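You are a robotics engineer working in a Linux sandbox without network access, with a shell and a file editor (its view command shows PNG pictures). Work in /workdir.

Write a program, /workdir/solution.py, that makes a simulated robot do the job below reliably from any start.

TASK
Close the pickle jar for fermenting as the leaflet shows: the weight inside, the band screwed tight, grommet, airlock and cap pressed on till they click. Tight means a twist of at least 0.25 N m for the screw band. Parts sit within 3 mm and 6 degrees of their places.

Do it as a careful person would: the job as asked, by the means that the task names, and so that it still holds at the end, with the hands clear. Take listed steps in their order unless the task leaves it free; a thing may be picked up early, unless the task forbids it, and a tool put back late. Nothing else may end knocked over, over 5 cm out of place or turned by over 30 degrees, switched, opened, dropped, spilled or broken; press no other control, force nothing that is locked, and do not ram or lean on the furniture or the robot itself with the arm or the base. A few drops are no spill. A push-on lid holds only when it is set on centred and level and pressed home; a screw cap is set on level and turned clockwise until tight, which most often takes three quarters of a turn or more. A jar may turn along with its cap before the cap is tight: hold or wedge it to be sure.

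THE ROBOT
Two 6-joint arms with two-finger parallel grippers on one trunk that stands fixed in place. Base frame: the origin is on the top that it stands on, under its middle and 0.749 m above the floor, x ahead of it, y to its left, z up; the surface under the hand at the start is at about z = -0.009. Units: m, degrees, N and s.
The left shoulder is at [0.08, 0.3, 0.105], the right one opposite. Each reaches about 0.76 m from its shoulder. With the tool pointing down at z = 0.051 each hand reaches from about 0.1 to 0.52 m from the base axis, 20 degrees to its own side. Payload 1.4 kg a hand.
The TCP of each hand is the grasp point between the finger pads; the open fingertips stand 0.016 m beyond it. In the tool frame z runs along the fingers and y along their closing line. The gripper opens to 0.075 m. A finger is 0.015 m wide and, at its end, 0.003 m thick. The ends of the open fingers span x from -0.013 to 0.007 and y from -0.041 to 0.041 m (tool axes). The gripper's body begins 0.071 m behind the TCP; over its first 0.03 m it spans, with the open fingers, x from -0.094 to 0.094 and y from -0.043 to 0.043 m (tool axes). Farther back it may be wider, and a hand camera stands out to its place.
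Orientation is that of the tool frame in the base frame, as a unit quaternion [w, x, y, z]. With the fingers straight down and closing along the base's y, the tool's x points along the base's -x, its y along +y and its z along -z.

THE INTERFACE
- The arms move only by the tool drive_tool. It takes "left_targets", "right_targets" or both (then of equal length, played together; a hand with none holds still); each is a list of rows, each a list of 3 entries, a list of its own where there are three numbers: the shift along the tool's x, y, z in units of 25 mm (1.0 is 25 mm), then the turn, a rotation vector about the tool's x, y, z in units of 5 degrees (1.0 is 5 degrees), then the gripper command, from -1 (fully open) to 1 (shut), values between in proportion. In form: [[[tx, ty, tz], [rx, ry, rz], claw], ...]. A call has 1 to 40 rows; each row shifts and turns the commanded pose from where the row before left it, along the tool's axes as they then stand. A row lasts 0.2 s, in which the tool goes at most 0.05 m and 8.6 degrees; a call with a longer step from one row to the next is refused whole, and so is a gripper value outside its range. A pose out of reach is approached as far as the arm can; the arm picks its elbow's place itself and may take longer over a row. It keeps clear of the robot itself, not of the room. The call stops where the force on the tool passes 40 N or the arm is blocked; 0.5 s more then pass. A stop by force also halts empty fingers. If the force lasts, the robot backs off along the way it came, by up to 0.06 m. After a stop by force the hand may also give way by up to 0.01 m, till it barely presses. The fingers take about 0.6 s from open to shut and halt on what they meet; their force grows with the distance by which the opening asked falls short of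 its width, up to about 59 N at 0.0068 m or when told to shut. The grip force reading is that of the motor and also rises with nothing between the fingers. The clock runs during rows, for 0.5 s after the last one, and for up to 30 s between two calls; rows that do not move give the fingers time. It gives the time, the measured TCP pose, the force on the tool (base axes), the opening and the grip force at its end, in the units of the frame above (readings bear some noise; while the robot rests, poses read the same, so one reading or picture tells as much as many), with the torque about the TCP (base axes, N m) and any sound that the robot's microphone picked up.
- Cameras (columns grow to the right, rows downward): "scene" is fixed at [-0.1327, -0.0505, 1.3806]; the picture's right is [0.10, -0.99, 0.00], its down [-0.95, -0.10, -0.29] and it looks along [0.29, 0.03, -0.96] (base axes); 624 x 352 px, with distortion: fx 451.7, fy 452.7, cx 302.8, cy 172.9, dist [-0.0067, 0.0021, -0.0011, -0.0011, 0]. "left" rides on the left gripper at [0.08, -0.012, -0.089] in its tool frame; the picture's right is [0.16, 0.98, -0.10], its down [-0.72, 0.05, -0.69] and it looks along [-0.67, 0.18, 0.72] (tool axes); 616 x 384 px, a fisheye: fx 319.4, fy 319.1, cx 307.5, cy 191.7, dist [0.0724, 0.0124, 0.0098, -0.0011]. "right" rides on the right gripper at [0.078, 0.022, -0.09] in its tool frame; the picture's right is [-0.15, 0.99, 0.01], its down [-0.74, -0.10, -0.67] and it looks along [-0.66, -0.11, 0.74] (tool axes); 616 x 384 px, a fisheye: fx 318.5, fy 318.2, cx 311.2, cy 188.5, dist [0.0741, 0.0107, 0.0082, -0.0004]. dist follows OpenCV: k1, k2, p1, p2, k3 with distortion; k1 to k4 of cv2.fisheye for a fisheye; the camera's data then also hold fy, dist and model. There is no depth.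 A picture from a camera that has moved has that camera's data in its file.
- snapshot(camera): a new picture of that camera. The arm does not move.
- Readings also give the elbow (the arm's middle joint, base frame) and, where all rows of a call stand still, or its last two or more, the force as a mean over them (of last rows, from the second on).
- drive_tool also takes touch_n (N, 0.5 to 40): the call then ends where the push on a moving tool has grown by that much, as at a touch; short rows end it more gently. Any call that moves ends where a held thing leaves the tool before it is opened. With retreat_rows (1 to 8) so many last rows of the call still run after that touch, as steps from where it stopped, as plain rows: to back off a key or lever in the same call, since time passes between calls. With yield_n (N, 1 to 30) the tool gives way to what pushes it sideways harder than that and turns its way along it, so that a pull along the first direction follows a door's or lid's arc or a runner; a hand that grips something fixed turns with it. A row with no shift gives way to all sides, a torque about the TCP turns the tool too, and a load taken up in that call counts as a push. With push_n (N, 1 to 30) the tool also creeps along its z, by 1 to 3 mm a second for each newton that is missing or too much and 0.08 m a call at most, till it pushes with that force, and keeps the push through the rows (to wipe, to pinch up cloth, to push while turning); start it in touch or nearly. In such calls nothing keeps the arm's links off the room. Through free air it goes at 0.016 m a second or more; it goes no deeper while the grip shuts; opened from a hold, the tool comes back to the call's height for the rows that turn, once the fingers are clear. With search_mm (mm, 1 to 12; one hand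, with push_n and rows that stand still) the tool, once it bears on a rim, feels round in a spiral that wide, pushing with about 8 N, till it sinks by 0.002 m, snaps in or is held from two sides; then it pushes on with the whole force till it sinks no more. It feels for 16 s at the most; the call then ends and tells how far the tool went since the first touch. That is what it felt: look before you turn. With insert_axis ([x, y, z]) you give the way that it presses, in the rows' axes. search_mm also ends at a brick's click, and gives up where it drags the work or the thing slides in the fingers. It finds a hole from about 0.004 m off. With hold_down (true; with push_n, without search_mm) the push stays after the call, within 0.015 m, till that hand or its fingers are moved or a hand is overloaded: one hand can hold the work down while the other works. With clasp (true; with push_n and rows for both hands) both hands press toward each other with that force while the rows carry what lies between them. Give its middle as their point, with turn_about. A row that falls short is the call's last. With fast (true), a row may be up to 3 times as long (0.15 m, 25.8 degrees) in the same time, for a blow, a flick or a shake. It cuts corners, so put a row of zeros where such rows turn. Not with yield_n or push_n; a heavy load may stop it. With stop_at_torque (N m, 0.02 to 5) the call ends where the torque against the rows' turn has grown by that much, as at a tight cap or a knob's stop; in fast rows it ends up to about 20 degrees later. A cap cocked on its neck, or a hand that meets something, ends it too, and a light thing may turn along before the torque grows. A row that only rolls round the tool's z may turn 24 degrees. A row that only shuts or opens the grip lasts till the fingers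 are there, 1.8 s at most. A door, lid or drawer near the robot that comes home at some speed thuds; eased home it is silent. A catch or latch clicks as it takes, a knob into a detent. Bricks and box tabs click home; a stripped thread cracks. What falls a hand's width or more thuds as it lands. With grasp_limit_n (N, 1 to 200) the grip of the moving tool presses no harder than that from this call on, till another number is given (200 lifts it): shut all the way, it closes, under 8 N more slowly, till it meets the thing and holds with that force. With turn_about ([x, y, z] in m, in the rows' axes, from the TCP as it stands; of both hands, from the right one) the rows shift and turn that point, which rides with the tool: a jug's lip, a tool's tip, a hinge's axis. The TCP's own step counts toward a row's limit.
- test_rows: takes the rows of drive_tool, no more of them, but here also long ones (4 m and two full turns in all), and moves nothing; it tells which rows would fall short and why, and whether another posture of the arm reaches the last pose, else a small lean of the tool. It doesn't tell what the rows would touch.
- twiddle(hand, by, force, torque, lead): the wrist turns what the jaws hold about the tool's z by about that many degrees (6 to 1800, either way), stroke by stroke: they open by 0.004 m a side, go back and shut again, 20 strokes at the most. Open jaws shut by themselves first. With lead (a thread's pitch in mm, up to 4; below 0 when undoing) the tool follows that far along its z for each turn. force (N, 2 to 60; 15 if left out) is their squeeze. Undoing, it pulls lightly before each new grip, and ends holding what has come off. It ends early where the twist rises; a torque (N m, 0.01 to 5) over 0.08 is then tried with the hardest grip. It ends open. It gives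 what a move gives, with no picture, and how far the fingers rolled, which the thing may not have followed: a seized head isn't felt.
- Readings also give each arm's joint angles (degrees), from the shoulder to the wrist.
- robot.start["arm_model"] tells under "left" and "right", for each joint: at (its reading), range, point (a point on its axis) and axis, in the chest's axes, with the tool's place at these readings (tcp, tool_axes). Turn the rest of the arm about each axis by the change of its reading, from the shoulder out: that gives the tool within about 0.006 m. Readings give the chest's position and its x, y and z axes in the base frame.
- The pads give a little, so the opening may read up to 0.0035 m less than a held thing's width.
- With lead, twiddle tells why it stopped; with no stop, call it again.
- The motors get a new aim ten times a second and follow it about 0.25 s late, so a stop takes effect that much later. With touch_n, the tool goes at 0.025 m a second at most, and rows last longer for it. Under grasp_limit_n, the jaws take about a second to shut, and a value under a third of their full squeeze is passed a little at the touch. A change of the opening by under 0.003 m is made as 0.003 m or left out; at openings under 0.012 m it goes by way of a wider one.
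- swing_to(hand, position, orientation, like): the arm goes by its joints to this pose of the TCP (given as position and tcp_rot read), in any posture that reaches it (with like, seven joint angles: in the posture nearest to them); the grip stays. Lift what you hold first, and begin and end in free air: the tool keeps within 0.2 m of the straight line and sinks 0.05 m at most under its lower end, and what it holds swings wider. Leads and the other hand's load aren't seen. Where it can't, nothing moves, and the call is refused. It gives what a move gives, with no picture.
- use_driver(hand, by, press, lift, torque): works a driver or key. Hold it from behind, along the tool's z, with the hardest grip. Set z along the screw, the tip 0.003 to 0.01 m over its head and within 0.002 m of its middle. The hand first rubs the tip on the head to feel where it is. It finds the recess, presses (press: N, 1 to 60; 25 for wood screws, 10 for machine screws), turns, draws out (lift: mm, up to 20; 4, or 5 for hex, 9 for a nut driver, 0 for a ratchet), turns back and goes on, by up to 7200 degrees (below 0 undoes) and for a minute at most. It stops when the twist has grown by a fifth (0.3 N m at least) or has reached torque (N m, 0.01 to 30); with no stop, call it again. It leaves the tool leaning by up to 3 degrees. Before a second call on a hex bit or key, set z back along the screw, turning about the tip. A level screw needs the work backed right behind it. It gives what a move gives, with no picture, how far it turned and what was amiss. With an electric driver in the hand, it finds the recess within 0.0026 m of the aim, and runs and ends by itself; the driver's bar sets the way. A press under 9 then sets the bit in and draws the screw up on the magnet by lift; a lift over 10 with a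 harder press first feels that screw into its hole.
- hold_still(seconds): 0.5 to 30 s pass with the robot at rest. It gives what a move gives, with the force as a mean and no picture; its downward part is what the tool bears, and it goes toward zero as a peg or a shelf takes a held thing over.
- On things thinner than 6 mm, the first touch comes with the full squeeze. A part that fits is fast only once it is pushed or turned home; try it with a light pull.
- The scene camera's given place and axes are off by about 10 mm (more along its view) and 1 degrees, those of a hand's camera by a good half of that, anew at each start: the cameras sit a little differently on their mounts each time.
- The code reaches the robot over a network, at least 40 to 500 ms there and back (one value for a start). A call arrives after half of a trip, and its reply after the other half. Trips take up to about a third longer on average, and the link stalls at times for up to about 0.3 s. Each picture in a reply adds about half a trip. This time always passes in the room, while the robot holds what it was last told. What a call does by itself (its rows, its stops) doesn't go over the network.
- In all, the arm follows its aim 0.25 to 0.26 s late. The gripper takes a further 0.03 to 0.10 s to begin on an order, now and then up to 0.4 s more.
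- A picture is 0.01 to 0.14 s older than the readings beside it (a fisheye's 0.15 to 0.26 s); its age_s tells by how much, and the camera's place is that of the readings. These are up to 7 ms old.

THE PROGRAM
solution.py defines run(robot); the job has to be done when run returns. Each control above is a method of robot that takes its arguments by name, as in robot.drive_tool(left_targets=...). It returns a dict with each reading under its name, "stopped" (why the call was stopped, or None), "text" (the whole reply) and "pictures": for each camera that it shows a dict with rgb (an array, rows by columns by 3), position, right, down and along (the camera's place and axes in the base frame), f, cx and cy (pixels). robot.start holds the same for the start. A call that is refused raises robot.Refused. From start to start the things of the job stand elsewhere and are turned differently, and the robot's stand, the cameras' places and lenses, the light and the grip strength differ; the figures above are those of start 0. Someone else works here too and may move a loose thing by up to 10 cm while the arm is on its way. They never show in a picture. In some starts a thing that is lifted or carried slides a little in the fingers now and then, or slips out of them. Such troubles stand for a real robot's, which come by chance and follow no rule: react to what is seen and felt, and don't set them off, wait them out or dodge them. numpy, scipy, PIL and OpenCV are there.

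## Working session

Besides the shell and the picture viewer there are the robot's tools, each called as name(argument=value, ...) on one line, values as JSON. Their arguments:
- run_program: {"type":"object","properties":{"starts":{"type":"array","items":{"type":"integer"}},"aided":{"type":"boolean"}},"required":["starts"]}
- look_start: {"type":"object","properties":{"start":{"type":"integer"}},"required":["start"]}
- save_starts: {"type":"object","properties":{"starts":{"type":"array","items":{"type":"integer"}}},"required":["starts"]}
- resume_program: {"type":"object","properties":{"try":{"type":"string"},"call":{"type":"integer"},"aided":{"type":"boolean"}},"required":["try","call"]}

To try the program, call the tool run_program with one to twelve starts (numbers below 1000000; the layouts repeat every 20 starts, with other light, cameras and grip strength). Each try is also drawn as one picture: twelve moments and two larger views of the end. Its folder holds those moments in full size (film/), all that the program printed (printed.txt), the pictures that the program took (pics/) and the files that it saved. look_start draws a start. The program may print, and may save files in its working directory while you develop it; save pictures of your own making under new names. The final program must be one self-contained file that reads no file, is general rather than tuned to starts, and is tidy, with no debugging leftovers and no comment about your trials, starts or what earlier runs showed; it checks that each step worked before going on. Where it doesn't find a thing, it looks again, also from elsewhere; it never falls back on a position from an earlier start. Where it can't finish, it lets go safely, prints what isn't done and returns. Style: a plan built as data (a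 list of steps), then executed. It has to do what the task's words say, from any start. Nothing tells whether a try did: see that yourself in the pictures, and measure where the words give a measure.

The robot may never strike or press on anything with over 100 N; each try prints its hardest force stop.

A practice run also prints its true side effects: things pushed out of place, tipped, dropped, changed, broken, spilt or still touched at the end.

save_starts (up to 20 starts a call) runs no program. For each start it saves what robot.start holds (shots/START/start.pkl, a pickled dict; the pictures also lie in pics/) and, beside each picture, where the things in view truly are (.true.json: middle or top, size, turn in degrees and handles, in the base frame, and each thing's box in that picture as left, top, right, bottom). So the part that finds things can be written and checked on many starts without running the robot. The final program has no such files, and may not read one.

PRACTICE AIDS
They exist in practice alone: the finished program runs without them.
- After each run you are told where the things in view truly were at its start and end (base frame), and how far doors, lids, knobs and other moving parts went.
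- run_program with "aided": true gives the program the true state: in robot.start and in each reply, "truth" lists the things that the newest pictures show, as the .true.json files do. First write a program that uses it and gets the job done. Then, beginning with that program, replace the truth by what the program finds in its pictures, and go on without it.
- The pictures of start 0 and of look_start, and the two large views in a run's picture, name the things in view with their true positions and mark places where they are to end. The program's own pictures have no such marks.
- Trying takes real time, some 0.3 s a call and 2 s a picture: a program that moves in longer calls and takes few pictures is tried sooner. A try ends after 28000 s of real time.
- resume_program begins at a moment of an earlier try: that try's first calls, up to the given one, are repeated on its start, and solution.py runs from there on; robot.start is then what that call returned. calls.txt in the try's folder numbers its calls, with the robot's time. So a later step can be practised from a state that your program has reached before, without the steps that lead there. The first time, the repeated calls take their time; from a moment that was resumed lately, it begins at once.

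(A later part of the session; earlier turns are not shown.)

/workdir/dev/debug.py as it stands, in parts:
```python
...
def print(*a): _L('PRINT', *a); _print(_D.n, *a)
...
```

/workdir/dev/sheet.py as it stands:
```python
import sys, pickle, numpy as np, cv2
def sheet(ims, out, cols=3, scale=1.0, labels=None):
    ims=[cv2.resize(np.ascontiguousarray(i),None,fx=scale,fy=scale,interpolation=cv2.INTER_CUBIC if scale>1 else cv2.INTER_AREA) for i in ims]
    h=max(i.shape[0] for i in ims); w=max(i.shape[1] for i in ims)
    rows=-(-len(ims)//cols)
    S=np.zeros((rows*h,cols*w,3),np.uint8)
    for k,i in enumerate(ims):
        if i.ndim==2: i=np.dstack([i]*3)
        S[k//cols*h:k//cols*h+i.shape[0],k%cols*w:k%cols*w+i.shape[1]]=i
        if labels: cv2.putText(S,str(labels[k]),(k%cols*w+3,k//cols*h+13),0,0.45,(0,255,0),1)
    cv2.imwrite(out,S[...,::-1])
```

run_program(starts=[1,19], aided=true)

```text
start 1: the program ran to its end; ended at 385 s after 197 calls; force stops 0; side effects: pickle lid is still touched; picture: runs/012_start1/film.png
truly, at the start (base frame, m): pickle jar middle [0.296, 0.099, 0.07], turned 83.0 degrees; glass weight middle [0.449, 0.319, 0.02], turned -75.0 degrees; sealing ring middle [0.273, 0.254, 0.012], turned 104.0 degrees; vented lid middle [0.386, 0.144, 0.013], turned -142.0 degrees; airlock float middle [0.245, -0.146, 0.008], turned 49.0 degrees; screw band middle [0.251, 0.348, 0.018], turned -170.0 degrees; grommet middle [0.183, -0.078, 0.015], turned 115.0 degrees; airlock middle [0.373, 0.004, 0.042], turned -93.0 degrees; airlock cap middle [0.36, -0.094, 0.014], turned 46.0 degrees; pickling board middle [0.328, 0.127, 0.009], turned -93.0 degrees; pickling leaflet middle [0.584, -0.095, 0.126],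 turned -93.0 degrees
truly, at the end (base frame, m): pickle jar middle [0.229, 0.004, 0.07], turned 61.0 degrees; glass weight middle [0.229, 0.004, 0.118], turned -136.0 degrees; sealing ring middle [0.229, 0.004, 0.131], turned 40.0 degrees; vented lid middle [0.212, 0.466, 0.268], turned -71.0 degrees; airlock float middle [0.245, -0.146, 0.008], turned 49.0 degrees; screw band middle [0.251, 0.348, 0.018], turned -170.0 degrees; grommet middle [0.183, -0.078, 0.015], turned 115.0 degrees; airlock middle [0.373, 0.004, 0.042], turned -93.0 degrees; airlock cap middle [0.36, -0.094, 0.014], turned 46.0 degrees; vinegar cruet middle [0.124, -0.688, 0.065], turned -131.0 degrees; cruet stand middle [0.268, -0.736, 0.008], turned -141.0 degrees
68 Setback: the hand met something on its way.
162 Setback: the vented lid caught on the way in.
178 Setback: the vented lid caught on the way in.
194 Setback: the vented lid caught on the way in.
195 Not done: lay the lid on the ring; screw the band tight; press the grommet into the lid; press the airlock into the grommet; put the float into the airlock; press the cap on the airlock

start 19: the program ran to its end; ended at 142 s after 55 calls; force stops 0; side effects: pickle weight is still touched; picture: runs/012_start19/film.png
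truly, at the start (base frame, m): pickle jar middle [0.193, -0.049, 0.077], turned 5.0 degrees; glass weight middle [0.463, 0.271, 0.026], turned 99.0 degrees; sealing ring middle [0.373, 0.367, 0.004], turned 166.0 degrees; vented lid middle [0.248, 0.291, 0.019], turned 44.0 degrees; airlock float middle [0.18, 0.069, 0.03], turned -148.0 degrees; screw band middle [0.388, 0.037, 0.025], turned -134.0 degrees; grommet middle [0.375, 0.251, 0.022], turned 138.0 degrees; airlock middle [0.334, -0.029, 0.048], turned -103.0 degrees; airlock cap middle [0.274, -0.167, 0.006], turned 168.0 degrees; pickling leaflet middle [0.528, -0.141, 0.132], turned -102.0 degrees; pickling board middle [0.313, 0.1, 0.016], turned -103.0 degrees
truly, at the end (base frame, m): pickle jar middle [0.193, -0.049, 0.077], turned 5.0 degrees; glass weight middle [0.218, 0.458, 0.255], turned 154.0 degrees; sealing ring middle [0.373, 0.367, 0.004], turned 166.0 degrees; vented lid middle [0.248, 0.291, 0.019], turned 44.0 degrees; airlock float middle [0.18, 0.069, 0.03], turned -148.0 degrees; screw band middle [0.388, 0.037, 0.025], turned -134.0 degrees; airlock middle [0.334, -0.029, 0.048], turned -103.0 degrees; airlock cap middle [0.274, -0.167, 0.006], turned 168.0 degrees; cruet stand middle [0.11, -0.71, 0.015], turned -103.0 degrees; vinegar cruet middle [0.0, -0.683, 0.072], turned -137.0 degrees; cruet leaflet middle [0.358, -0.805, 0.132], turned -103.0 degrees
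43 Setback: a pose is out of reach.
48 Setback: a pose is out of reach.
53 Setback: a pose is out of reach.
53 Not done: lay the weight into the jar; lay the sealing ring on the rim; lay the lid on the ring; screw the band tight; press the grommet into the lid; press the airlock into the grommet; put the float into the airlock; press the cap on the airlock
```

```bash
cd /workdir; cut -c1-170 runs/012_start1/log.txt | head -270
```

```text
   0 survey
   2  l n18 (213 454 272) e(-1.2 -0.7 -0.8) F(0 0 1) Mz0.05 w0.0  
   4  r n18 (214 -455 272) e(-0.9 -0.1 -0.9) F(1 -1 3) Mz-0.06 w0.0  
   6  l n17 (338 285 290) e(-0.1 0.2 -0.2) F(0 1 2) Mz-0.02 w0.0  
   8  l n11 (252 100 290) e(-1.0 -0.0 0.3) F(-0 0 -1) Mz-0.03 w0.0  
  10  l n17 (241 251 209) e(1.0 -0.9 0.3) F(0 0 0) Mz0.05 w0.0  
  12  l n9 (183 143 213) e(-0.4 1.5 -0.2) F(1 -1 2) Mz0.02 w0.0  
  14  l n18 (298 156 289) e(-0.6 -1.1 -1.1) F(0 2 -3) Mz0.02 w0.0  
  16  l n29 (215 456 274) e(0.2 1.4 1.1) F(-0 -0 -1) Mz0.00 w0.0  
  17  r n17 (337 -286 289) e(-0.7 -0.8 -1.5) F(-1 0 -0) Mz-0.01 w0.0  
  19  r n11 (252 -99 290) e(-0.9 0.5 0.2) F(1 0 1) Mz0.03 w0.0  
  21  r n17 (241 -251 209) e(1.1 1.2 0.5) F(1 -0 0) Mz0.04 w0.0  
  23  r n9 (181 -143 213) e(-2.3 -0.9 -0.2) F(-0 0 -1) Mz0.04 w0.0  
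  25  r n18 (298 -157 288) e(-0.5 0.7 -2.4) F(0 -2 -3) Mz-0.04 w0.0  
  27  r n29 (214 -455 271) e(-0.5 -1.0 -1.0) F(-1 1 -3) Mz0.02 w0.0  
  27  note jar True s0.29 (306 98 73) t0.7 T(296 99 70) t0
  27  note screw band True s0.64 (260 349 17) t1.3 T(251 348 18) t0
  27  note vented lid True s0.75 (396 144 12) t0.5 T(386 144 13) t0
  27  note sealing ring True s0.71 (282 254 11) t0.9 T(273 254 12) t0
  27  note airlock cap True s0.60 (368 -94 13) t0.5 T(360 -94 14) t0
  27  note airlock float True s0.44 (252 -147 6) t1.3 T(245 -146 8) t0
  27  note glass weight True s0.37 (461 320 17) t0.3 T(449 319 20) t0
  27  note grommet True s0.41 (190 -79 12) t0.8 T(183 -78 15) t0
  27  note airlock True s0.29 (382 5 41) t0.7 T(373 4 42) t0
  27 === stand the jar where both hands reach it t=70.0
  27  take
  27   grip left cost 1.5 q(-39 79 -76 4 0 -3) pitch 10
  27   grip right cost 2.9 q(58 49 -32 -1 1 -2) pitch 16
  28   l n21 (297 103 179) e(0.6 -0.6 0.7) F(-2 1 -1) Mz-0.01 w74.6  T(296 99 70) t0
  29   note jar True s0.35 (306 98 71) t0.3 T(296 99 70) t0
  29   grip left cost 2.3 q(-39 79 -76 4 -0 -2) pitch 10
  30   l n6 (302 101 141) e(-0.6 0.5 0.8) F(2 -2 2) Mz0.02 w74.6  T(296 99 70) t0
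  31   l n4 (303 100 135) e(-0.3 0.0 2.1) F(-0 0 1) Mz0.01 w74.6  T(296 99 70) t0
  32   l n3 (303 100 133) e(-0.8 -0.2 1.8) F(0 -1 1) Mz0.04 w74.6  T(296 99 70) t0
  33   l n2 (304 100 132) e(-0.0 -0.2 1.1) F(-2 1 1) Mz-0.01 w53.8  T(296 99 70) t0
  34   l n6 (304 100 145) e(0.3 -0.1 -1.9) F(-3 2 -10) Mz0.02 w53.8  T(296 99 83) t1
  35   l n4 (304 99 165) e(0.2 -0.7 -1.2) F(-4 3 -10) Mz0.00 w53.8  T(296 99 103) t1
  36   sight check_hold ['l'] r42 s0.30 d(1.2 -0.3 2.0) ax(0.1 -0.2) sd(0.1 0.1 0.1)
  36  set_down
  37   l n7 (237 3 158) e(0.3 -0.9 -1.4) F(-3 4 -10) Mz0.02 w53.8  T(229 2 96) t1
  38   l n4 (237 4 135) e(-0.4 0.3 -2.3) F(3 -5 -5) Mz-0.01 w53.8  T(228 4 72) t1
  39   l n3 (236 4 136) e(-1.2 -0.3 -3.7) F(1 -2 -8) Mz0.02 w53.8  T(229 3 73) t1
  40   l n3 (237 4 138) e(-0.6 -0.7 -3.2) F(0 -1 -8) Mz0.03 w53.8  T(230 3 75) t0
  40   lower (10, 0.008)
  41    l n3 (238 4 136) e(-0.4 -0.7 -2.6) F(2 -3 -5) Mz0.02 w53.8  T(230 3 74) t0
  42    l n3 (236 5 134) e(-1.2 -0.0 -2.9) F(3 -5 -5) Mz-0.02 w53.8  T(229 4 71) t1
  43    l n3 (237 4 133) e(-1.4 0.2 -1.8) F(3 -5 -2) Mz0.02 w53.8  T(229 4 71) t1
  44    l n3 (237 5 133) e(-1.5 0.9 -0.3) F(2 -3 0) Mz0.01 w53.8  T(229 4 71) t0
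  45    l n3 (237 5 132) e(-1.6 0.9 1.4) F(1 -3 3) Mz0.00 w53.8  T(229 4 71) t0
  46    l n3 (236 6 132) e(-1.8 2.2 2.8) F(2 -4 7) Mz0.01 w53.8  T(229 5 70) t0
  46   LOWERED 2.2 T(229 5 70) t0
  46   let_go
  47    l n3 (237 5 133) e(-1.0 0.6 -2.1) F(-3 4 -10) Mz-0.04 w53.8  T(229 4 71) t0
  48    l n2 (237 5 133) e(-1.2 0.3 -2.3) F(-1 2 -2) Mz-0.01 w63.7  T(229 4 70) t0
  49    l n5 (238 4 152) e(0.4 -0.8 1.0) F(-2 2 -2) Mz0.00 w63.7  T(229 4 70) t0
  50    l n5 (236 8 182) e(0.8 -0.8 1.3) F(-3 4 -3) Mz0.04 w63.7  T(229 4 70) t0
  50 === lay the weight into the jar t=127.7
  50  present
  50   take
  50    grip left cost 1.8 q(2 58 -71 19 0 1) pitch 10
  50    grip right cost inf q(58 14 180 -200 9 -123) pitch 10
  51    l n19 (448 319 81) e(-1.4 -0.4 2.2) F(-0 0 1) Mz0.04 w33.7  T(449 319 20) t0
  52    note glass weight True s0.44 (459 320 17) t0.4 T(449 319 20) t0
  52    grip left cost 2.5 q(2 59 -72 20 0 1) pitch 10
  53    l n6 (453 320 45) e(-0.5 0.4 2.0) F(0 -0 1) Mz0.02 w33.7  T(449 319 20) t0
  54    l n3 (453 319 42) e(-0.6 -0.0 0.8) F(3 0 1) Mz0.00 w33.7  T(449 319 20) t0
  55    l n4 (455 319 36) e(-0.8 -0.4 2.4) F(-1 -0 1) Mz-0.01 w33.7  T(449 319 20) t0
  56    l n3 (455 319 35) e(-1.2 -0.7 2.9) F(-2 -0 2) Mz0.01 w33.7  T(449 319 20) t0
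  57    l n2 (455 319 35) e(-0.7 -0.4 2.8) F(-4 -0 2) Mz0.01 w12.9  T(449 318 20) t0
  58    l n6 (456 320 47) e(0.2 -0.3 -1.0) F(0 -0 -2) Mz0.02 w12.9  T(450 318 31) t0
  59    l n4 (456 319 66) e(0.0 -0.4 -1.2) F(1 -0 -2) Mz-0.02 w12.9  T(450 318 50) t0
  60    sight check_hold ['l'] r21 s0.47 d(0.4 0.5 0.3) ax(-0.5 0.2) sd(0.2 0.1 0.3)
  61   l n25 (236 5 191) e(-0.4 -0.3 1.6) F(-2 3 -3) Mz0.03 w12.9 me(-0.2 -0.8 52.8) t2.3 T(0 -2 58) t2
  62   sight check_hold ['l'] r21 s0.40 d(-1.0 0.7 1.3) ax(-4.8 5.9) sd(0.2 0.2 0.3)
  62   note jar True s0.41 (239 3 69) t0.1 T(229 4 70) t0
  63   l n4 (237 5 174) e(-0.4 0.3 2.3) F(-1 0 1) Mz0.02 w12.9 me(0.4 -0.9 40.6) t4.4 T(1 -2 42) t2
  64   r n19 (135 -140 214) e(-1.1 -0.9 -1.7) F(-0 0 1) Mz0.04 w74.9  T(1 -2 42) t2
  64   watch right True q(67 128 -99 4 -4 6) d0.31
  65   l n3 (238 4 165) e(0.1 -0.1 -0.5) F(-3 4 -3) Mz0.01 w12.9 me(0.3 -0.3 30.7) t0.8 T(1 -1 32) t5
  66   sight compare ['l'] r42 s0.40 d(-0.8 0.9 1.6) ax(0.1 0.1) sd(0.1 0.1 0.3)
  66   sight compare ['l'] r21 s0.40 d(-0.2 0.4 0.2) ax(-0.5 0.3) sd(0.2 0.2 0.3)
  67   sight compare ['r'] r42 s0.22 d(0.1 2.5 3.2) ax(0.1 0.0) sd(0.5 0.7 0.4)
  67   sight compare ['r'] r21 s0.22 d(0.6 -0.9 -2.3) ax(-0.8 1.9) sd(1.5 2.1 1.0)
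  67   COMPARE glass weight gap(1.0 -0.9 3.1) mid(0.9 -0.8 29.1) t0.8 T(1 -1 32) t5
  68   ! drive_tool {'left hand out of reach, approached as far as the arm can': 'row 1 (row 1: joint 4 at its end (1 is at the shoulder); short by 0.004 m and 0.0 degree
  68   l n3 (238 4 165) e(0.0 0.0 0.0) F(-3 3 -2) Mz0.00 w12.9 me(0.9 -0.8 29.1) t0.8 T(1 -1 32) t5
  68  PRINT Setback: the hand met something on its way.
  68  recover
  69   l n5 (236 6 197) e(-1.6 1.3 -2.1) F(1 -1 -0) Mz-0.04 w12.9 me(0.4 -1.3 62.1) t7.8 T(1 -1 64) t2
  69  present
  71   l n3 (236 5 188) e(-0.8 0.4 1.8) F(0 -0 1) Mz-0.01 w12.9 me(0.1 -1.2 53.1) t6.2 T(1 -1 56) t1
  72   sight check_hold ['l'] r21 s0.41 d(-0.1 0.3 0.6) ax(-1.8 3.9) sd(0.2 0.2 0.3)
  72   note jar True s0.38 (238 2 68) t0.4 T(229 4 70) t0
  73   l n4 (237 3 171) e(0.5 0.2 0.2) F(-1 3 -2) Mz-0.03 w12.9 me(0.7 -0.3 38.3) t1.1 T(2 -3 38) t3
  74   r n3 (134 -140 214) e(-0.5 -0.3 -1.2) F(1 0 2) Mz0.03 w74.9  T(2 -3 38) t3
  74   watch right True q(67 128 -99 4 -3 6) d0.31
  75   l n3 (237 3 165) e(0.8 0.5 1.4) F(-0 0 0) Mz0.00 w12.9 me(0.9 0.3 32.4) t0.1 T(1 -3 32) t4
  76   l n3 (236 4 163) e(0.3 1.3 0.6) F(1 -2 1) Mz0.02 w12.9 me(-0.4 0.8 30.5) t0.3 T(1 -2 30) t4
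  77   l n3 (237 3 163) e(0.3 0.7 0.6) F(-2 4 -3) Mz0.02 w12.9 me(-0.1 -0.6 30.8) t0.1 T(2 -3 30) t4
  78   sight compare ['l'] r42 s0.36 d(-1.1 -0.2 0.8) ax(0.0 -0.5) sd(0.1 0.2 0.3)
  78   sight compare ['l'] r21 s0.41 d(-0.0 -0.9 0.1) ax(-0.2 1.5) sd(0.2 0.2 0.3)
  79   sight compare ['r'] r42 s0.21 d(0.0 3.5 5.4) ax(0.3 -0.2) sd(0.5 0.7 0.5)
  79   sight compare ['r'] r21 s0.27 d(1.1 -1.4 -3.8) ax(-0.9 -0.6) sd(1.5 2.1 1.0)
  79   COMPARE glass weight gap(1.5 -1.7 2.8) mid(1.4 -1.5 28.8) t1.3 T(2 -3 30) t4
  80   l n3 (235 2 165) e(0.5 -0.1 0.3) F(-2 4 -3) Mz-0.02 w12.9 me(0.2 -1.4 30.7) t0.5 T(0 -3 32) t4
  81   l n3 (235 3 165) e(0.5 -0.9 0.1) F(-1 2 -2) Mz0.00 w12.9 me(-0.0 -1.0 30.6) t0.2 T(0 -2 32) t5
  82   l n3 (234 4 165) e(-0.2 -0.0 -0.8) F(2 -2 1) Mz-0.04 w12.9 me(-0.8 0.8 30.0) t0.4 T(-1 -1 31) t5
  83   l n3 (236 4 166) e(0.5 -0.1 -0.3) F(1 -1 1) Mz-0.03 w12.9 me(0.7 0.1 31.3) t0.2 T(0 -2 33) t5
  84   sight compare ['l'] r42 s0.42 d(1.0 1.9 2.0) ax(-0.6 0.5) sd(0.1 0.1 0.3)
  84   sight compare ['l'] r21 s0.42 d(0.1 0.6 -0.1) ax(-0.7 -0.8) sd(0.2 0.2 0.3)
  85   sight compare ['r'] r42 s0.22 d(1.5 3.0 4.4) ax(0.2 0.2) sd(0.5 0.7 0.5)
  85   sight compare ['r'] r21 s0.24 d(0.2 -1.1 -4.0) ax(0.7 -0.9) sd(1.5 2.0 1.0)
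  85   COMPARE glass weight gap(0.0 -1.5 2.7) mid(-0.1 -1.7 28.7) t0.9 T(0 -2 33) t5
  86   l n3 (236 5 167) e(0.1 -0.4 -1.1) F(2 -3 1) Mz0.01 w12.9 me(-0.3 -0.3 30.3) t0.1 T(-1 -1 34) t5
  87   l n3 (236 5 168) e(0.0 -0.9 -1.4) F(-0 -1 -2) Mz0.00 w12.9 me(-0.1 -0.5 30.6) t0.2 T(-1 -1 34) t4
  88   l n3 (236 6 169) e(0.3 -0.9 -0.7) F(1 -3 0) Mz0.04 w12.9 me(0.2 -0.1 31.6) t0.2 T(0 -1 35) t4
  89   l n3 (236 6 169) e(0.3 -0.6 0.0) F(-0 1 -1) Mz0.02 w12.9 me(0.1 0.1 31.9) t0.2 T(0 0 36) t4
  90   sight compare ['l'] r42 s0.46 d(0.0 -0.4 0.5) ax(-0.3 0.5) sd(0.1 0.1 0.3)
  90   sight compare ['l'] r21 s0.41 d(-0.2 0.2 0.2) ax(-0.1 0.1) sd(0.2 0.2 0.3)
  91   sight compare ['r'] r42 s0.24 d(0.5 0.7 1.4) ax(0.3 0.1) sd(0.5 0.6 0.4)
  91   sight compare ['r'] r21 s0.21 d(0.3 0.6 -0.3) ax(0.1 -1.2) sd(1.5 2.1 1.0)
  91   COMPARE glass weight gap(-0.2 0.8 5.7) mid(-0.2 0.7 31.7) t0.1 T(0 0 36) t4
  91  lower (6, 0.0)
  92   l n3 (237 6 169) e(0.5 0.2 1.7) F(-1 0 1) Mz0.02 w12.9 me(0.2 0.8 31.6) t0.1 T(0 0 36) t4
  93   l n3 (236 6 163) e(-0.1 0.6 0.2) F(1 -2 2) Mz0.05 w12.9 me(-0.5 0.8 26.0) t0.3 T(0 0 31) t5
  94   l n3 (236 5 160) e(-0.1 0.8 0.5) F(1 -2 1) Mz0.02 w12.9 me(0.0 0.2 22.2) t0.3 T(0 -1 27) t5
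  95   l n3 (237 5 156) e(0.4 0.6 0.5) F(2 -3 1) Mz0.01 w12.9 me(0.3 0.1 18.2) t0.4 T(0 -1 22) t5
  96   l n3 (236 5 150) e(0.1 0.5 -0.9) F(3 -4 1) Mz-0.01 w12.9 me(-0.1 0.0 12.8) t0.5 T(0 -1 18) t5
  97   l n3 (237 5 147) e(0.5 0.2 -0.4) F(3 -4 1) Mz-0.02 w12.9 me(0.3 -0.3 9.3) t0.5 T(1 -1 14) t5
  98   l n3 (237 6 145) e(0.6 0.7 -0.6) F(3 -4 1) Mz0.01 w12.9 me(0.0 0.6 7.2) t0.5 T(0 0 12) t5
  99   l n3 (236 5 143) e(0.4 0.8 -0.4) F(2 -3 2) Mz-0.02 w12.9 me(-0.2 0.3 5.3) t0.5 T(0 -1 11) t5
 100   l n3 (236 5 141) e(0.4 0.4 -0.0) F(2 -3 2) Mz0.00 w12.9 me(-0.0 -0.3 3.7) t0.4 T(0 -1 9) t5
 101   l n3 (236 5 139) e(0.3 0.4 -0.2) F(2 -3 2) Mz0.03 w12.9 me(-0.2 -0.0 1.5) t0.4 T(0 -1 7) t5
 102   l n3 (236 5 136) e(0.2 0.4 -0.7) F(2 -3 1) Mz0.03 w12.9 me(-0.2 0.0 -1.0) t0.4 T(0 -1 4) t5
 102  LOWERED -1.0 T(0 -1 4) t5
 102  let_go
 103   l n3 (236 6 136) e(0.5 0.9 -0.7) F(3 -4 1) Mz0.02 w12.9 me(-0.1 0.9 -1.6) t0.5 T(0 0 3) t5
 104   l n2 (236 6 135) e(0.4 0.8 -1.0) F(-0 0 -0) Mz0.01 w22.8  T(0 1 1) t0
 105   l n5 (236 5 153) e(0.2 0.1 0.0) F(-3 4 -2) Mz-0.05 w22.8  T(0 1 1) t0
 106   l n5 (234 8 182) e(-0.5 -0.4 -0.8) F(0 -1 -1) Mz-0.02 w22.8  T(0 1 1) t0
 106  INSPECT glass weight T(0 1 1) t0
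 107   l n4 (206 47 194) e(-0.2 1.0 -0.3) F(1 -1 2) Mz-0.02 w74.6  T(0 1 1) t0
 107   watch left True q(-58 91 -75 1 -1 0) d0.19
 108   sight inspect ['l'] r39 s0.29 d(-1.0 1.7 -4.3) ax(-0.8 -0.8) sd(0.8 1.0 0.7)
 109   r n3 (133 -137 217) e(-0.8 0.9 -0.7) F(1 -1 -3) Mz0.05 w74.9  T(0 1 1) t0
 109   watch right True q(68 127 -98 4 -4 6) d0.31
 110   sight inspect ['r'] r39 s0.18 d(-1.3 0.6 -3.3) ax(-0.6 0.0) sd(1.6 2.0 1.0)
 110   blend (-0.4 0.7 -0.7) of (-1.0 2.0 0.4) (-1.9 -1.9 0.2)
 110   blend (9.2 -12.2 0.2) of (14.2 -14.5 0.0) (-0.8 -9.6 0.0)
 110 === lay the sealing ring on the rim t=222.2
 110  present
 110   take
 110    grip left cost 1.9 q(-17 96 -119 31 -0 -3) pitch 10
 110    grip right cost inf q(75 25 -19 24 -22 31) pitch 38
 111    l n12 (263 236 70) e(-1.1 0.6 0.1) F(-0 0 1) Mz-0.03 w23.8  T(273 254 12) t0
 112    note sealing ring True s0.74 (281 255 11) t0.3 T(273 254 12) t0
 112    grip left cost 3.3 q(-17 95 -119 31 0 -3) pitch 10
 113    l n6 (269 234 34) e(-0.9 -0.0 1.1) F(-0 -0 2) Mz0.01 w23.8  T(273 254 12) t0
 114    l n4 (271 234 25) e(-0.5 0.3 0.8) F(-0 -0 2) Mz0.00 w23.8  T(273 254 12) t0
 115    l n2 (271 234 25) e(-0.3 0.8 0.6) F(-1 0 0) Mz-0.01 w7.3  T(273 254 12) t0
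 116    l n6 (272 234 40) e(0.3 0.0 -0.1) F(1 -0 -2) Mz-0.03 w7.3  T(274 253 28) t0
 117    l n4 (272 233 60) e(0.1 -0.1 0.1) F(-0 1 -2) Mz-0.01 w7.3  T(274 253 47) t0
 118    sight check_hold ['l'] r27 s0.65 d(0.2 -0.5 0.1) ax(-0.5 0.1) sd(0.4 0.2 0.4)
 119   r n20 (219 -461 275) e(-0.7 -0.2 -0.2) F(-1 1 -3) Mz-0.05 w74.9  T(274 253 47) t0
 120   l n16 (214 -5 181) e(-0.4 -0.7 1.4) F(-2 3 -3) Mz0.03 w7.3 me(-0.4 -0.7 31.4) t0.4 T(-2 -1 37) t0
 121   sight check_hold ['l'] r27 s0.71 d(-0.0 -0.3 0.2) ax(0.0 0.5) sd(0.4 0.2 0.4)
 121   note jar True s0.35 (239 3 73) t0.1 T(229 4 70) t0
 122   l n4 (215 -4 165) e(-1.3 0.5 -0.1) F(2 -4 2) Mz0.02 w7.3 me(-1.4 0.6 16.7) t0.4 T(-1 -1 21) t1
 123   r n21 (166 -186 230) e(0.5 0.1 -0.3) F(0 1 1) Mz0.03 w74.9  T(-1 -1 21) t1
 123   watch right True q(33 127 -93 -7 22 -36) d0.34
 124   l n3 (215 -4 158) e(-1.4 0.6 -0.2) F(2 -4 2) Mz0.02 w7.3 me(-1.5 0.6 9.6) t0.4 T(-1 -1 14) t1
 125   l n3 (216 -5 158) e(-1.6 0.7 0.1) F(1 -3 2) Mz0.00 w7.3 me(-0.4 0.3 10.2) t0.1 T(0 -1 14) t1
 126   sight compare ['l'] r42 s0.37 d(0.5 0.6 2.3) ax(0.4 0.1) sd(0.2 0.1 0.2)
 126   sight compare ['l'] r27 s0.71 d(0.2 0.2 -0.1) ax(0.3 -0.0) sd(0.4 0.2 0.4)
 127   sight compare ['r'] r42 s0.31 d(-2.9 1.5 -1.4) ax(0.2 -0.1) sd(0.4 0.9 0.5)
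 127   sight compare ['r'] r27 s0.41 d(0.7 0.1 0.4) ax(0.0 -1.2) sd(1.2 2.5 1.1)
 127   COMPARE sealing ring gap(-0.9 0.1 3.2) mid(-0.9 0.0 8.2) t0.2 T(0 -1 14) t1
 127  lower (6, 0.0)
 128   l n3 (216 -5 157) e(-1.9 -0.0 0.4) F(2 -3 2) Mz0.02 w7.3 me(-0.8 -0.4 6.7) t0.2 T(0 -1 13) t1
 129   l n3 (217 -5 154) e(-1.2 0.0 -0.1) F(2 -4 1) Mz0.07 w7.3 me(0.3 -0.1 4.2) t0.3 T(1 -1 10) t1
 130   l n3 (217 -5 152) e(-1.0 0.1 -0.6) F(2 -3 2) Mz0.03 w7.3 me(0.3 0.1 1.8) t0.1 T(1 -1 8) t1
 131   l n3 (217 -5 150) e(-1.0 0.0 -0.5) F(2 -3 2) Mz0.08 w7.3 me(0.1 -0.1 -0.1) t0.1 T(1 -1 6) t1
 131  LOWERED -1.1 T(1 -1 6) t1
 131  let_go
 132   l n3 (217 -5 150) e(-0.9 -0.1 -0.1) F(1 -3 1) Mz0.02 w7.3 me(0.1 -0.1 -0.1) t0.1 T(1 -1 6) t1
 133   l n2 (217 -4 149) e(-1.0 0.4 -0.6) F(2 -4 2) Mz0.01 w16.2  T(1 -1 0) t0
 134   l n5 (218 -6 166) e(-0.2 -1.1 0.3) F(-1 1 -1) Mz0.00 w16.2  T(1 -1 0) t0
 135   l n5 (215 -1 195) e(-0.2 -0.7 -0.2) F(0 1 -1) Mz0.01 w16.2  T(1 -1 0) t0
 135  INSPECT sealing ring T(1 -1 0) t0
 136   l n4 (208 46 200) e(-0.6 0.4 -1.1) F(1 -2 2) Mz0.03 w74.6  T(1 -1 0) t0
 136   watch left True q(-59 90 -73 -1 -1 -0) d0.19
 137   sight inspect ['l'] r39 s0.67 d(-1.2 -0.8 -5.3) ax(-0.1 0.1) sd(0.5 0.7 0.4)
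 138   r n5 (184 -133 213) e(-2.4 0.5 -0.8) F(1 -0 2) Mz0.03 w74.9  T(1 -1 0) t0
 138   watch right True q(45 120 -96 6 17 -25) d0.28
 139   sight inspect ['r'] r39 s0.63 d(-3.1 1.8 -4.7) ax(0.4 0.1) sd(0.8 1.6 0.6)
 139   blend (-0.0 -0.9 0.4) of (-1.0 0.9 2.1) (-0.2 -1.1 0.0)
 139   blend (-2.9 1.2 0.1) of (-2.3 -2.3 0.0) (-2.5 6.8 0.0)
 139 === lay the lid on the ring t=277.0
 139  present
 139   take
 139    grip left cost 1.7 q(-25 65 -82 24 -0 -3) pitch 10
 139    grip right cost 8.5 q(46 27 -21 9 33 -61) pitch 36
 140    l n18 (384 149 73) e(-1.0 0.3 1.4) F(-0 -0 2) Mz0.01 w74.6  T(386 144 13) t0
 141    note vented lid True s0.74 (395 146 12) t0.4 T(386 144 13) t0
 141    grip left cost 2.4 q(-24 66 -83 25 -0 -3) pitch 10
 142    l n6 (389 148 36) e(-0.5 -0.1 1.4) F(-0 -1 1) Mz0.01 w74.6  T(386 144 13) t0
 143    l n3 (389 148 35) e(-1.2 0.1 1.0) F(-1 0 1) Mz0.01 w74.6  T(386 144 13) t0
 144    l n4 (391 148 27) e(-0.5 0.2 1.5) F(-0 0 1) Mz0.03 w74.6  T(386 144 13) t0
 145    l n2 (392 147 26) e(0.1 -0.4 0.5) F(-1 -0 0) Mz-0.03 w52.5  T(387 145 13) t0
 146    l n6 (392 147 41) e(0.4 -0.3 -1.2) F(-0 -0 -2) Mz-0.06 w52.5  T(387 145 27) t0
 147    l n4 (392 148 60) e(0.0 0.4 -0.9) F(0 0 -2) Mz-0.01 w52.5  T(387 145 47) t0
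 148    sight check_hold ['l'] r27 s0.58 d(-0.2 0.0 1.9) ax(-0.6 0.3) sd(0.4 0.1 0.3)
 149   r n21 (220 -461 275) e(0.1 -0.1 -0.2) F(-1 1 -3) Mz0.01 w74.9  T(387 145 47) t0
 150   l n20 (237 6 183) e(-0.6 -0.6 0.3) F(-2 3 -3) Mz0.01 w52.5 me(-0.6 -0.7 31.4) t0.4 T(1 -1 38) t0
 151   sight check_hold ['l'] r27 s0.59 d(0.1 0.6 -0.2) ax(-0.1 0.3) sd(0.2 0.3 0.3)
 151   note jar True s0.65 (237 5 69) t0.2 T(229 4 70) t0
 152   l n4 (235 8 163) e(-0.3 0.1 -0.9) F(3 -4 2) Mz-0.01 w52.5 me(-0.3 0.2 17.0) t0.3 T(0 1 17) t1
 153   r n21 (174 -158 218) e(-0.5 -0.2 -0.6) F(0 0 2) Mz-0.06 w74.9  T(0 1 17) t1
 153   watch right True q(41 124 -96 1 18 -29) d0.31
 154   l n3 (234 8 157) e(-0.7 0.6 -0.4) F(2 -4 2) Mz-0.01 w52.5 me(-0.8 0.7 10.5) t0.3 T(0 2 10) t1
 155   l n3 (235 7 158) e(-0.3 -0.2 0.4) F(-2 3 -2) Mz0.05 w52.5 me(0.3 -0.7 11.7) t0.1 T(1 0 12) t0
 156   l n3 (235 7 157) e(-0.1 -0.4 0.2) F(0 -0 1) Mz0.06 w52.5 me(0.3 -0.3 10.9) t0.0 T(1 1 11) t1
 157   sight compare ['l'] r27 s0.54 d(-0.8 -1.0 -0.7) ax(0.1 0.1) sd(0.2 0.3 0.6)
 157   sight compare ['l'] r27 s0.58 d(-0.3 -0.4 0.0) ax(0.4 0.1) sd(0.2 0.3 0.3)
 158   sight compare ['r'] r27 s0.46 d(-0.8 2.5 -0.2) ax(-0.1 0.1) sd(0.8 1.9 0.9)
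 158   sight compare ['r'] r27 s0.28 d(-0.2 -0.1 -0.1) ax(-2.5 -1.1) sd(1.3 2.5 1.2)
 158   COMPARE vented lid gap(0.8 0.3 5.5) mid(0.8 0.3 11.5) t0.4 T(1 1 11) t1
 158  lower (6, 0.0)
 159   l n3 (234 7 155) e(-0.9 0.2 -0.2) F(2 -3 2) Mz0.03 w52.5 me(-0.6 0.3 9.0) t0.3 T(-1 1 8) t1
 160   l n3 (234 7 153) e(-0.8 0.3 -0.3) F(2 -3 2) Mz0.03 w52.5 me(-0.2 0.3 6.9) t0.3 T(-1 0 7) t1
 161   l n3 (234 7 152) e(-0.8 -0.1 1.1) F(2 -4 4) Mz0.03 w52.5 me(-0.1 -0.3 6.3) t0.2 T(0 0 6) t1
 162   l n3 (234 7 151) e(-1.1 0.1 2.1) F(3 -4 8) Mz-0.02 w52.5 me(-0.3 -0.0 5.4) t0.1 T(0 0 6) t0
 162  LOWERED 4.4 T(0 0 6) t0
 162  PRINT Setback: the vented lid caught on the way in.
 162  recover
 163   l n6 (235 6 186) e(0.3 -1.0 0.1) F(-2 4 -3) Mz0.06 w52.5 me(0.9 -1.4 40.4) t1.2 T(1 -1 40) t1
 163  present
 164   l n3 (234 8 178) e(-0.1 0.8 1.0) F(0 -0 2) Mz-0.01 w52.5 me(-0.0 0.7 32.0) t0.2 T(0 1 32) t0
 165   sight check_hold ['l'] r27 s0.57 d(0.3 0.1 -0.0) ax(-0.2 0.1) sd(0.2 0.3 0.3)
 165   note jar True s0.64 (237 4 69) t0.1 T(229 4 70) t0
 166   l n4 (234 8 164) e(0.0 0.8 -0.5) F(2 -3 2) Mz-0.01 w52.5 me(0.0 0.9 17.4) t0.3 T(-1 1 17) t1
 167   r n3 (173 -159 218) e(-1.0 0.2 -0.7) F(1 -0 3) Mz-0.02 w74.9  T(-1 1 17) t1
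 167   watch right True q(41 124 -96 1 18 -28) d0.31
 168   l n3 (235 8 156) e(0.2 0.4 -0.7) F(3 -4 2) Mz-0.04 w52.5 me(0.2 0.5 10.2) t0.3 T(0 1 10) t1
 169   l n3 (235 8 156) e(0.4 0.6 -1.3) F(0 -1 -1) Mz-0.01 w52.5 me(0.2 0.4 10.2) t0.3 T(0 1 10) t1
 170   l n3 (235 8 158) e(0.5 1.0 -0.4) F(1 -2 -0) Mz-0.03 w52.5 me(0.2 0.5 11.8) t0.1 T(0 1 11) t1
 171   l n3 (234 8 158) e(0.0 1.3 -0.2) F(2 -3 2) Mz0.00 w52.5 me(-0.5 0.4 11.3) t0.1 T(0 1 11) t1
 172   sight compare ['l'] r27 s0.55 d(0.1 -0.7 -3.8) ax(-0.1 0.1) sd(0.2 0.2 0.5)
 172   sight compare ['l'] r27 s0.58 d(-0.1 -0.2 -0.4) ax(-0.1 0.1) sd(0.2 0.3 0.3)
 173   sight compare ['r'] r27 s0.51 d(-1.3 3.0 0.1) ax(0.1 0.1) sd(0.8 2.0 0.9)
 173   sight compare ['r'] r27 s0.33 d(-1.2 1.2 -0.2) ax(2.9 0.2) sd(1.3 2.5 1.1)
 173   COMPARE vented lid gap(-0.2 0.2 7.4) mid(-0.2 0.2 13.4) t0.1 T(0 1 11) t1
 173  lower (6, 0.0)
 174   l n3 (234 8 156) e(0.2 1.3 0.1) F(2 -3 2) Mz-0.03 w52.5 me(0.1 0.0 11.9) t0.2 T(0 1 9) t1
 175   l n3 (234 7 154) e(0.1 1.1 -0.1) F(2 -4 2) Mz0.00 w52.5 me(-0.0 -0.2 9.7) t0.2 T(0 1 7) t1
 176   l n3 (234 7 152) e(0.2 1.1 0.3) F(2 -4 2) Mz-0.03 w52.5 me(0.1 -0.2 8.1) t0.2 T(0 1 7) t1
 177   l n3 (234 8 152) e(0.1 1.2 1.6) F(2 -3 6) Mz-0.02 w52.5 me(-0.1 0.0 7.4) t0.3 T(0 1 6) t0
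 178   l n3 (234 8 151) e(0.2 1.5 3.1) F(3 -3 9) Mz-0.02 w52.5 me(0.2 0.1 7.0) t0.5 T(0 1 6) t0
 178  LOWERED 5.9 T(0 1 6) t0
 178  PRINT Setback: the vented lid caught on the way in.
 178  recover
 179   l n6 (234 7 186) e(0.4 0.5 -0.3) F(-2 3 -2) Mz0.02 w52.5 me(0.5 -0.7 42.2) t1.4 T(0 0 40) t1
 179  present
 180   l n3 (234 9 175) e(-0.2 1.5 -0.4) F(1 -2 2) Mz-0.01 w52.5 me(-0.2 1.6 30.6) t0.1 T(-1 2 28) t1
 181   sight check_hold ['l'] r27 s0.56 d(-0.0 0.3 0.3) ax(-0.1 -0.3) sd(0.2 0.3 0.3)
 181   note jar True s0.61 (237 4 69) t0.0 T(229 4 70) t0
 182   l n3 (235 8 164) e(-0.1 0.4 -0.6) F(2 -4 2) Mz0.02 w52.5 me(-0.1 0.5 17.3) t0.5 T(0 1 17) t1
 183   r n3 (173 -159 218) e(-1.4 0.2 -0.5) F(1 -0 2) Mz0.00 w74.9  T(0 1 17) t1
 183   watch right True q(41 124 -96 1 18 -28) d0.31
 184   l n3 (235 8 156) e(0.1 0.7 -1.0) F(1 -3 1) Mz0.05 w52.5 me(0.2 0.9 10.0) t0.5 T(-1 1 9) t1
```

```bash
cd /workdir && cut -c1-170 runs/012_start19/log.txt | sed -n '26,55p'
```

```text
  27 === lay the weight into the jar t=64.2
  27  present
  27   take
  27    grip left cost 1.9 q(-5 60 -70 21 0 4) pitch 10
  27    grip right cost inf q(55 15 180 -202 9 -126) pitch 10
  28    l n20 (452 273 88) e(-2.6 1.4 0.6) F(-3 0 -1) Mz0.01 w33.9  T(463 271 26) t0
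  29    note glass weight True s0.41 (467 272 23) t1.4 T(463 271 26) t0
  29    grip left cost 2.5 q(-4 58 -68 20 -1 5) pitch 10
  30    l n6 (463 275 51) e(0.5 2.1 2.5) F(-3 -0 0) Mz0.01 w33.9  T(463 271 26) t0
  31    l n3 (462 273 48) e(-0.1 2.0 1.3) F(2 -0 1) Mz0.03 w33.9  T(463 271 26) t0
  32    l n4 (463 273 41) e(-0.6 1.7 2.0) F(2 -0 5) Mz0.00 w33.9  T(463 271 26) t0
  33    l n3 (463 272 41) e(-1.4 1.5 1.9) F(-5 1 3) Mz-0.01 w33.9  T(463 271 26) t0
  34    l n3 (463 274 41) e(-2.0 2.8 2.4) F(-4 0 3) Mz0.04 w33.9  T(463 271 26) t0
  35    l n3 (463 272 41) e(-2.9 2.3 2.2) F(3 0 6) Mz0.02 w33.9  T(464 271 26) t0
  36    l n2 (464 272 41) e(-2.3 1.5 2.7) F(2 -0 6) Mz-0.03 w12.9  T(464 271 27) t1
  37    l n6 (468 271 52) e(0.7 0.8 -2.6) F(-0 0 -2) Mz0.00 w12.9  T(468 269 36) t2
  38    l n4 (467 272 71) e(0.5 2.0 -2.4) F(1 -0 -2) Mz0.00 w12.9  T(468 270 56) t2
  39    sight check_hold ['l'] r21 s0.53 d(-0.4 0.5 0.5) ax(-0.4 1.9) sd(0.3 0.1 0.3)
  40   l n29 (193 -46 193) e(-1.4 -0.3 -0.2) F(-1 3 -3) Mz-0.02 w12.9 me(-0.9 -1.3 51.0) t3.3 T(0 1 53) t4
  41   sight check_hold ['l'] r21 s0.40 d(-0.5 0.3 0.3) ax(-4.3 9.2) sd(0.2 0.3 0.4)
  41   note jar True s0.30 (196 -55 74) t0.2 T(193 -49 77) t0
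  42   l n4 (194 -53 177) e(-1.0 -0.1 -0.4) F(-0 0 -0) Mz0.00 w12.9 me(0.1 -2.2 38.0) t7.9 T(2 -5 39) t1
  43   r n24 (88 -197 223) e(0.6 2.8 1.0) F(0 -1 -0) Mz0.04 w74.9  T(2 -5 39) t1
  43   watch right True q(85 139 -98 -9 -14 21) d0.31
  43  PRINT Setback: a pose is out of reach.
  43  recover
  44   l n5 (195 -53 210) e(0.3 0.6 -1.7) F(1 -4 2) Mz-0.01 w12.9 me(1.0 -3.2 71.9) t13.7 T(2 -6 71) t7
  44  present
  45   l n3 (196 -53 191) e(0.6 -0.4 0.8) F(-1 1 0) Mz0.01 w12.9 me(1.9 -3.3 52.4) t10.2 T(2 -6 52) t4
  46   sight check_hold ['l'] r21 s0.42 d(0.1 -0.6 -0.4) ax(-4.2 9.1) sd(0.2 0.3 0.4)
```

```bash
cd /workdir/dev && cat > cr.py <<'EOF'
import sys,pickle,cv2,glob,numpy as np
from sheet import sheet
# cr.py run:start:lo-hi[:label] ...
I=[]
for a in sys.argv[1:]:
    r,s,rg,*lab=a.split(':'); lo,hi=map(int,rg.split('-'))
    for n,l,j in pickle.load(open(glob.glob(f'/workdir/runs/{int(r):03d}_start{s}/crops.pkl')[0],'rb')):
        if lo<=n<=hi and (not lab or lab[0] in l): I.append(cv2.imdecode(j,1)[...,::-1])
sheet(I,'/workdir/v/a.png',min(7,len(I))); print(len(I))
EOF
python cr.py 12:1:52-67 12:1:118-173
```

```text
27
```

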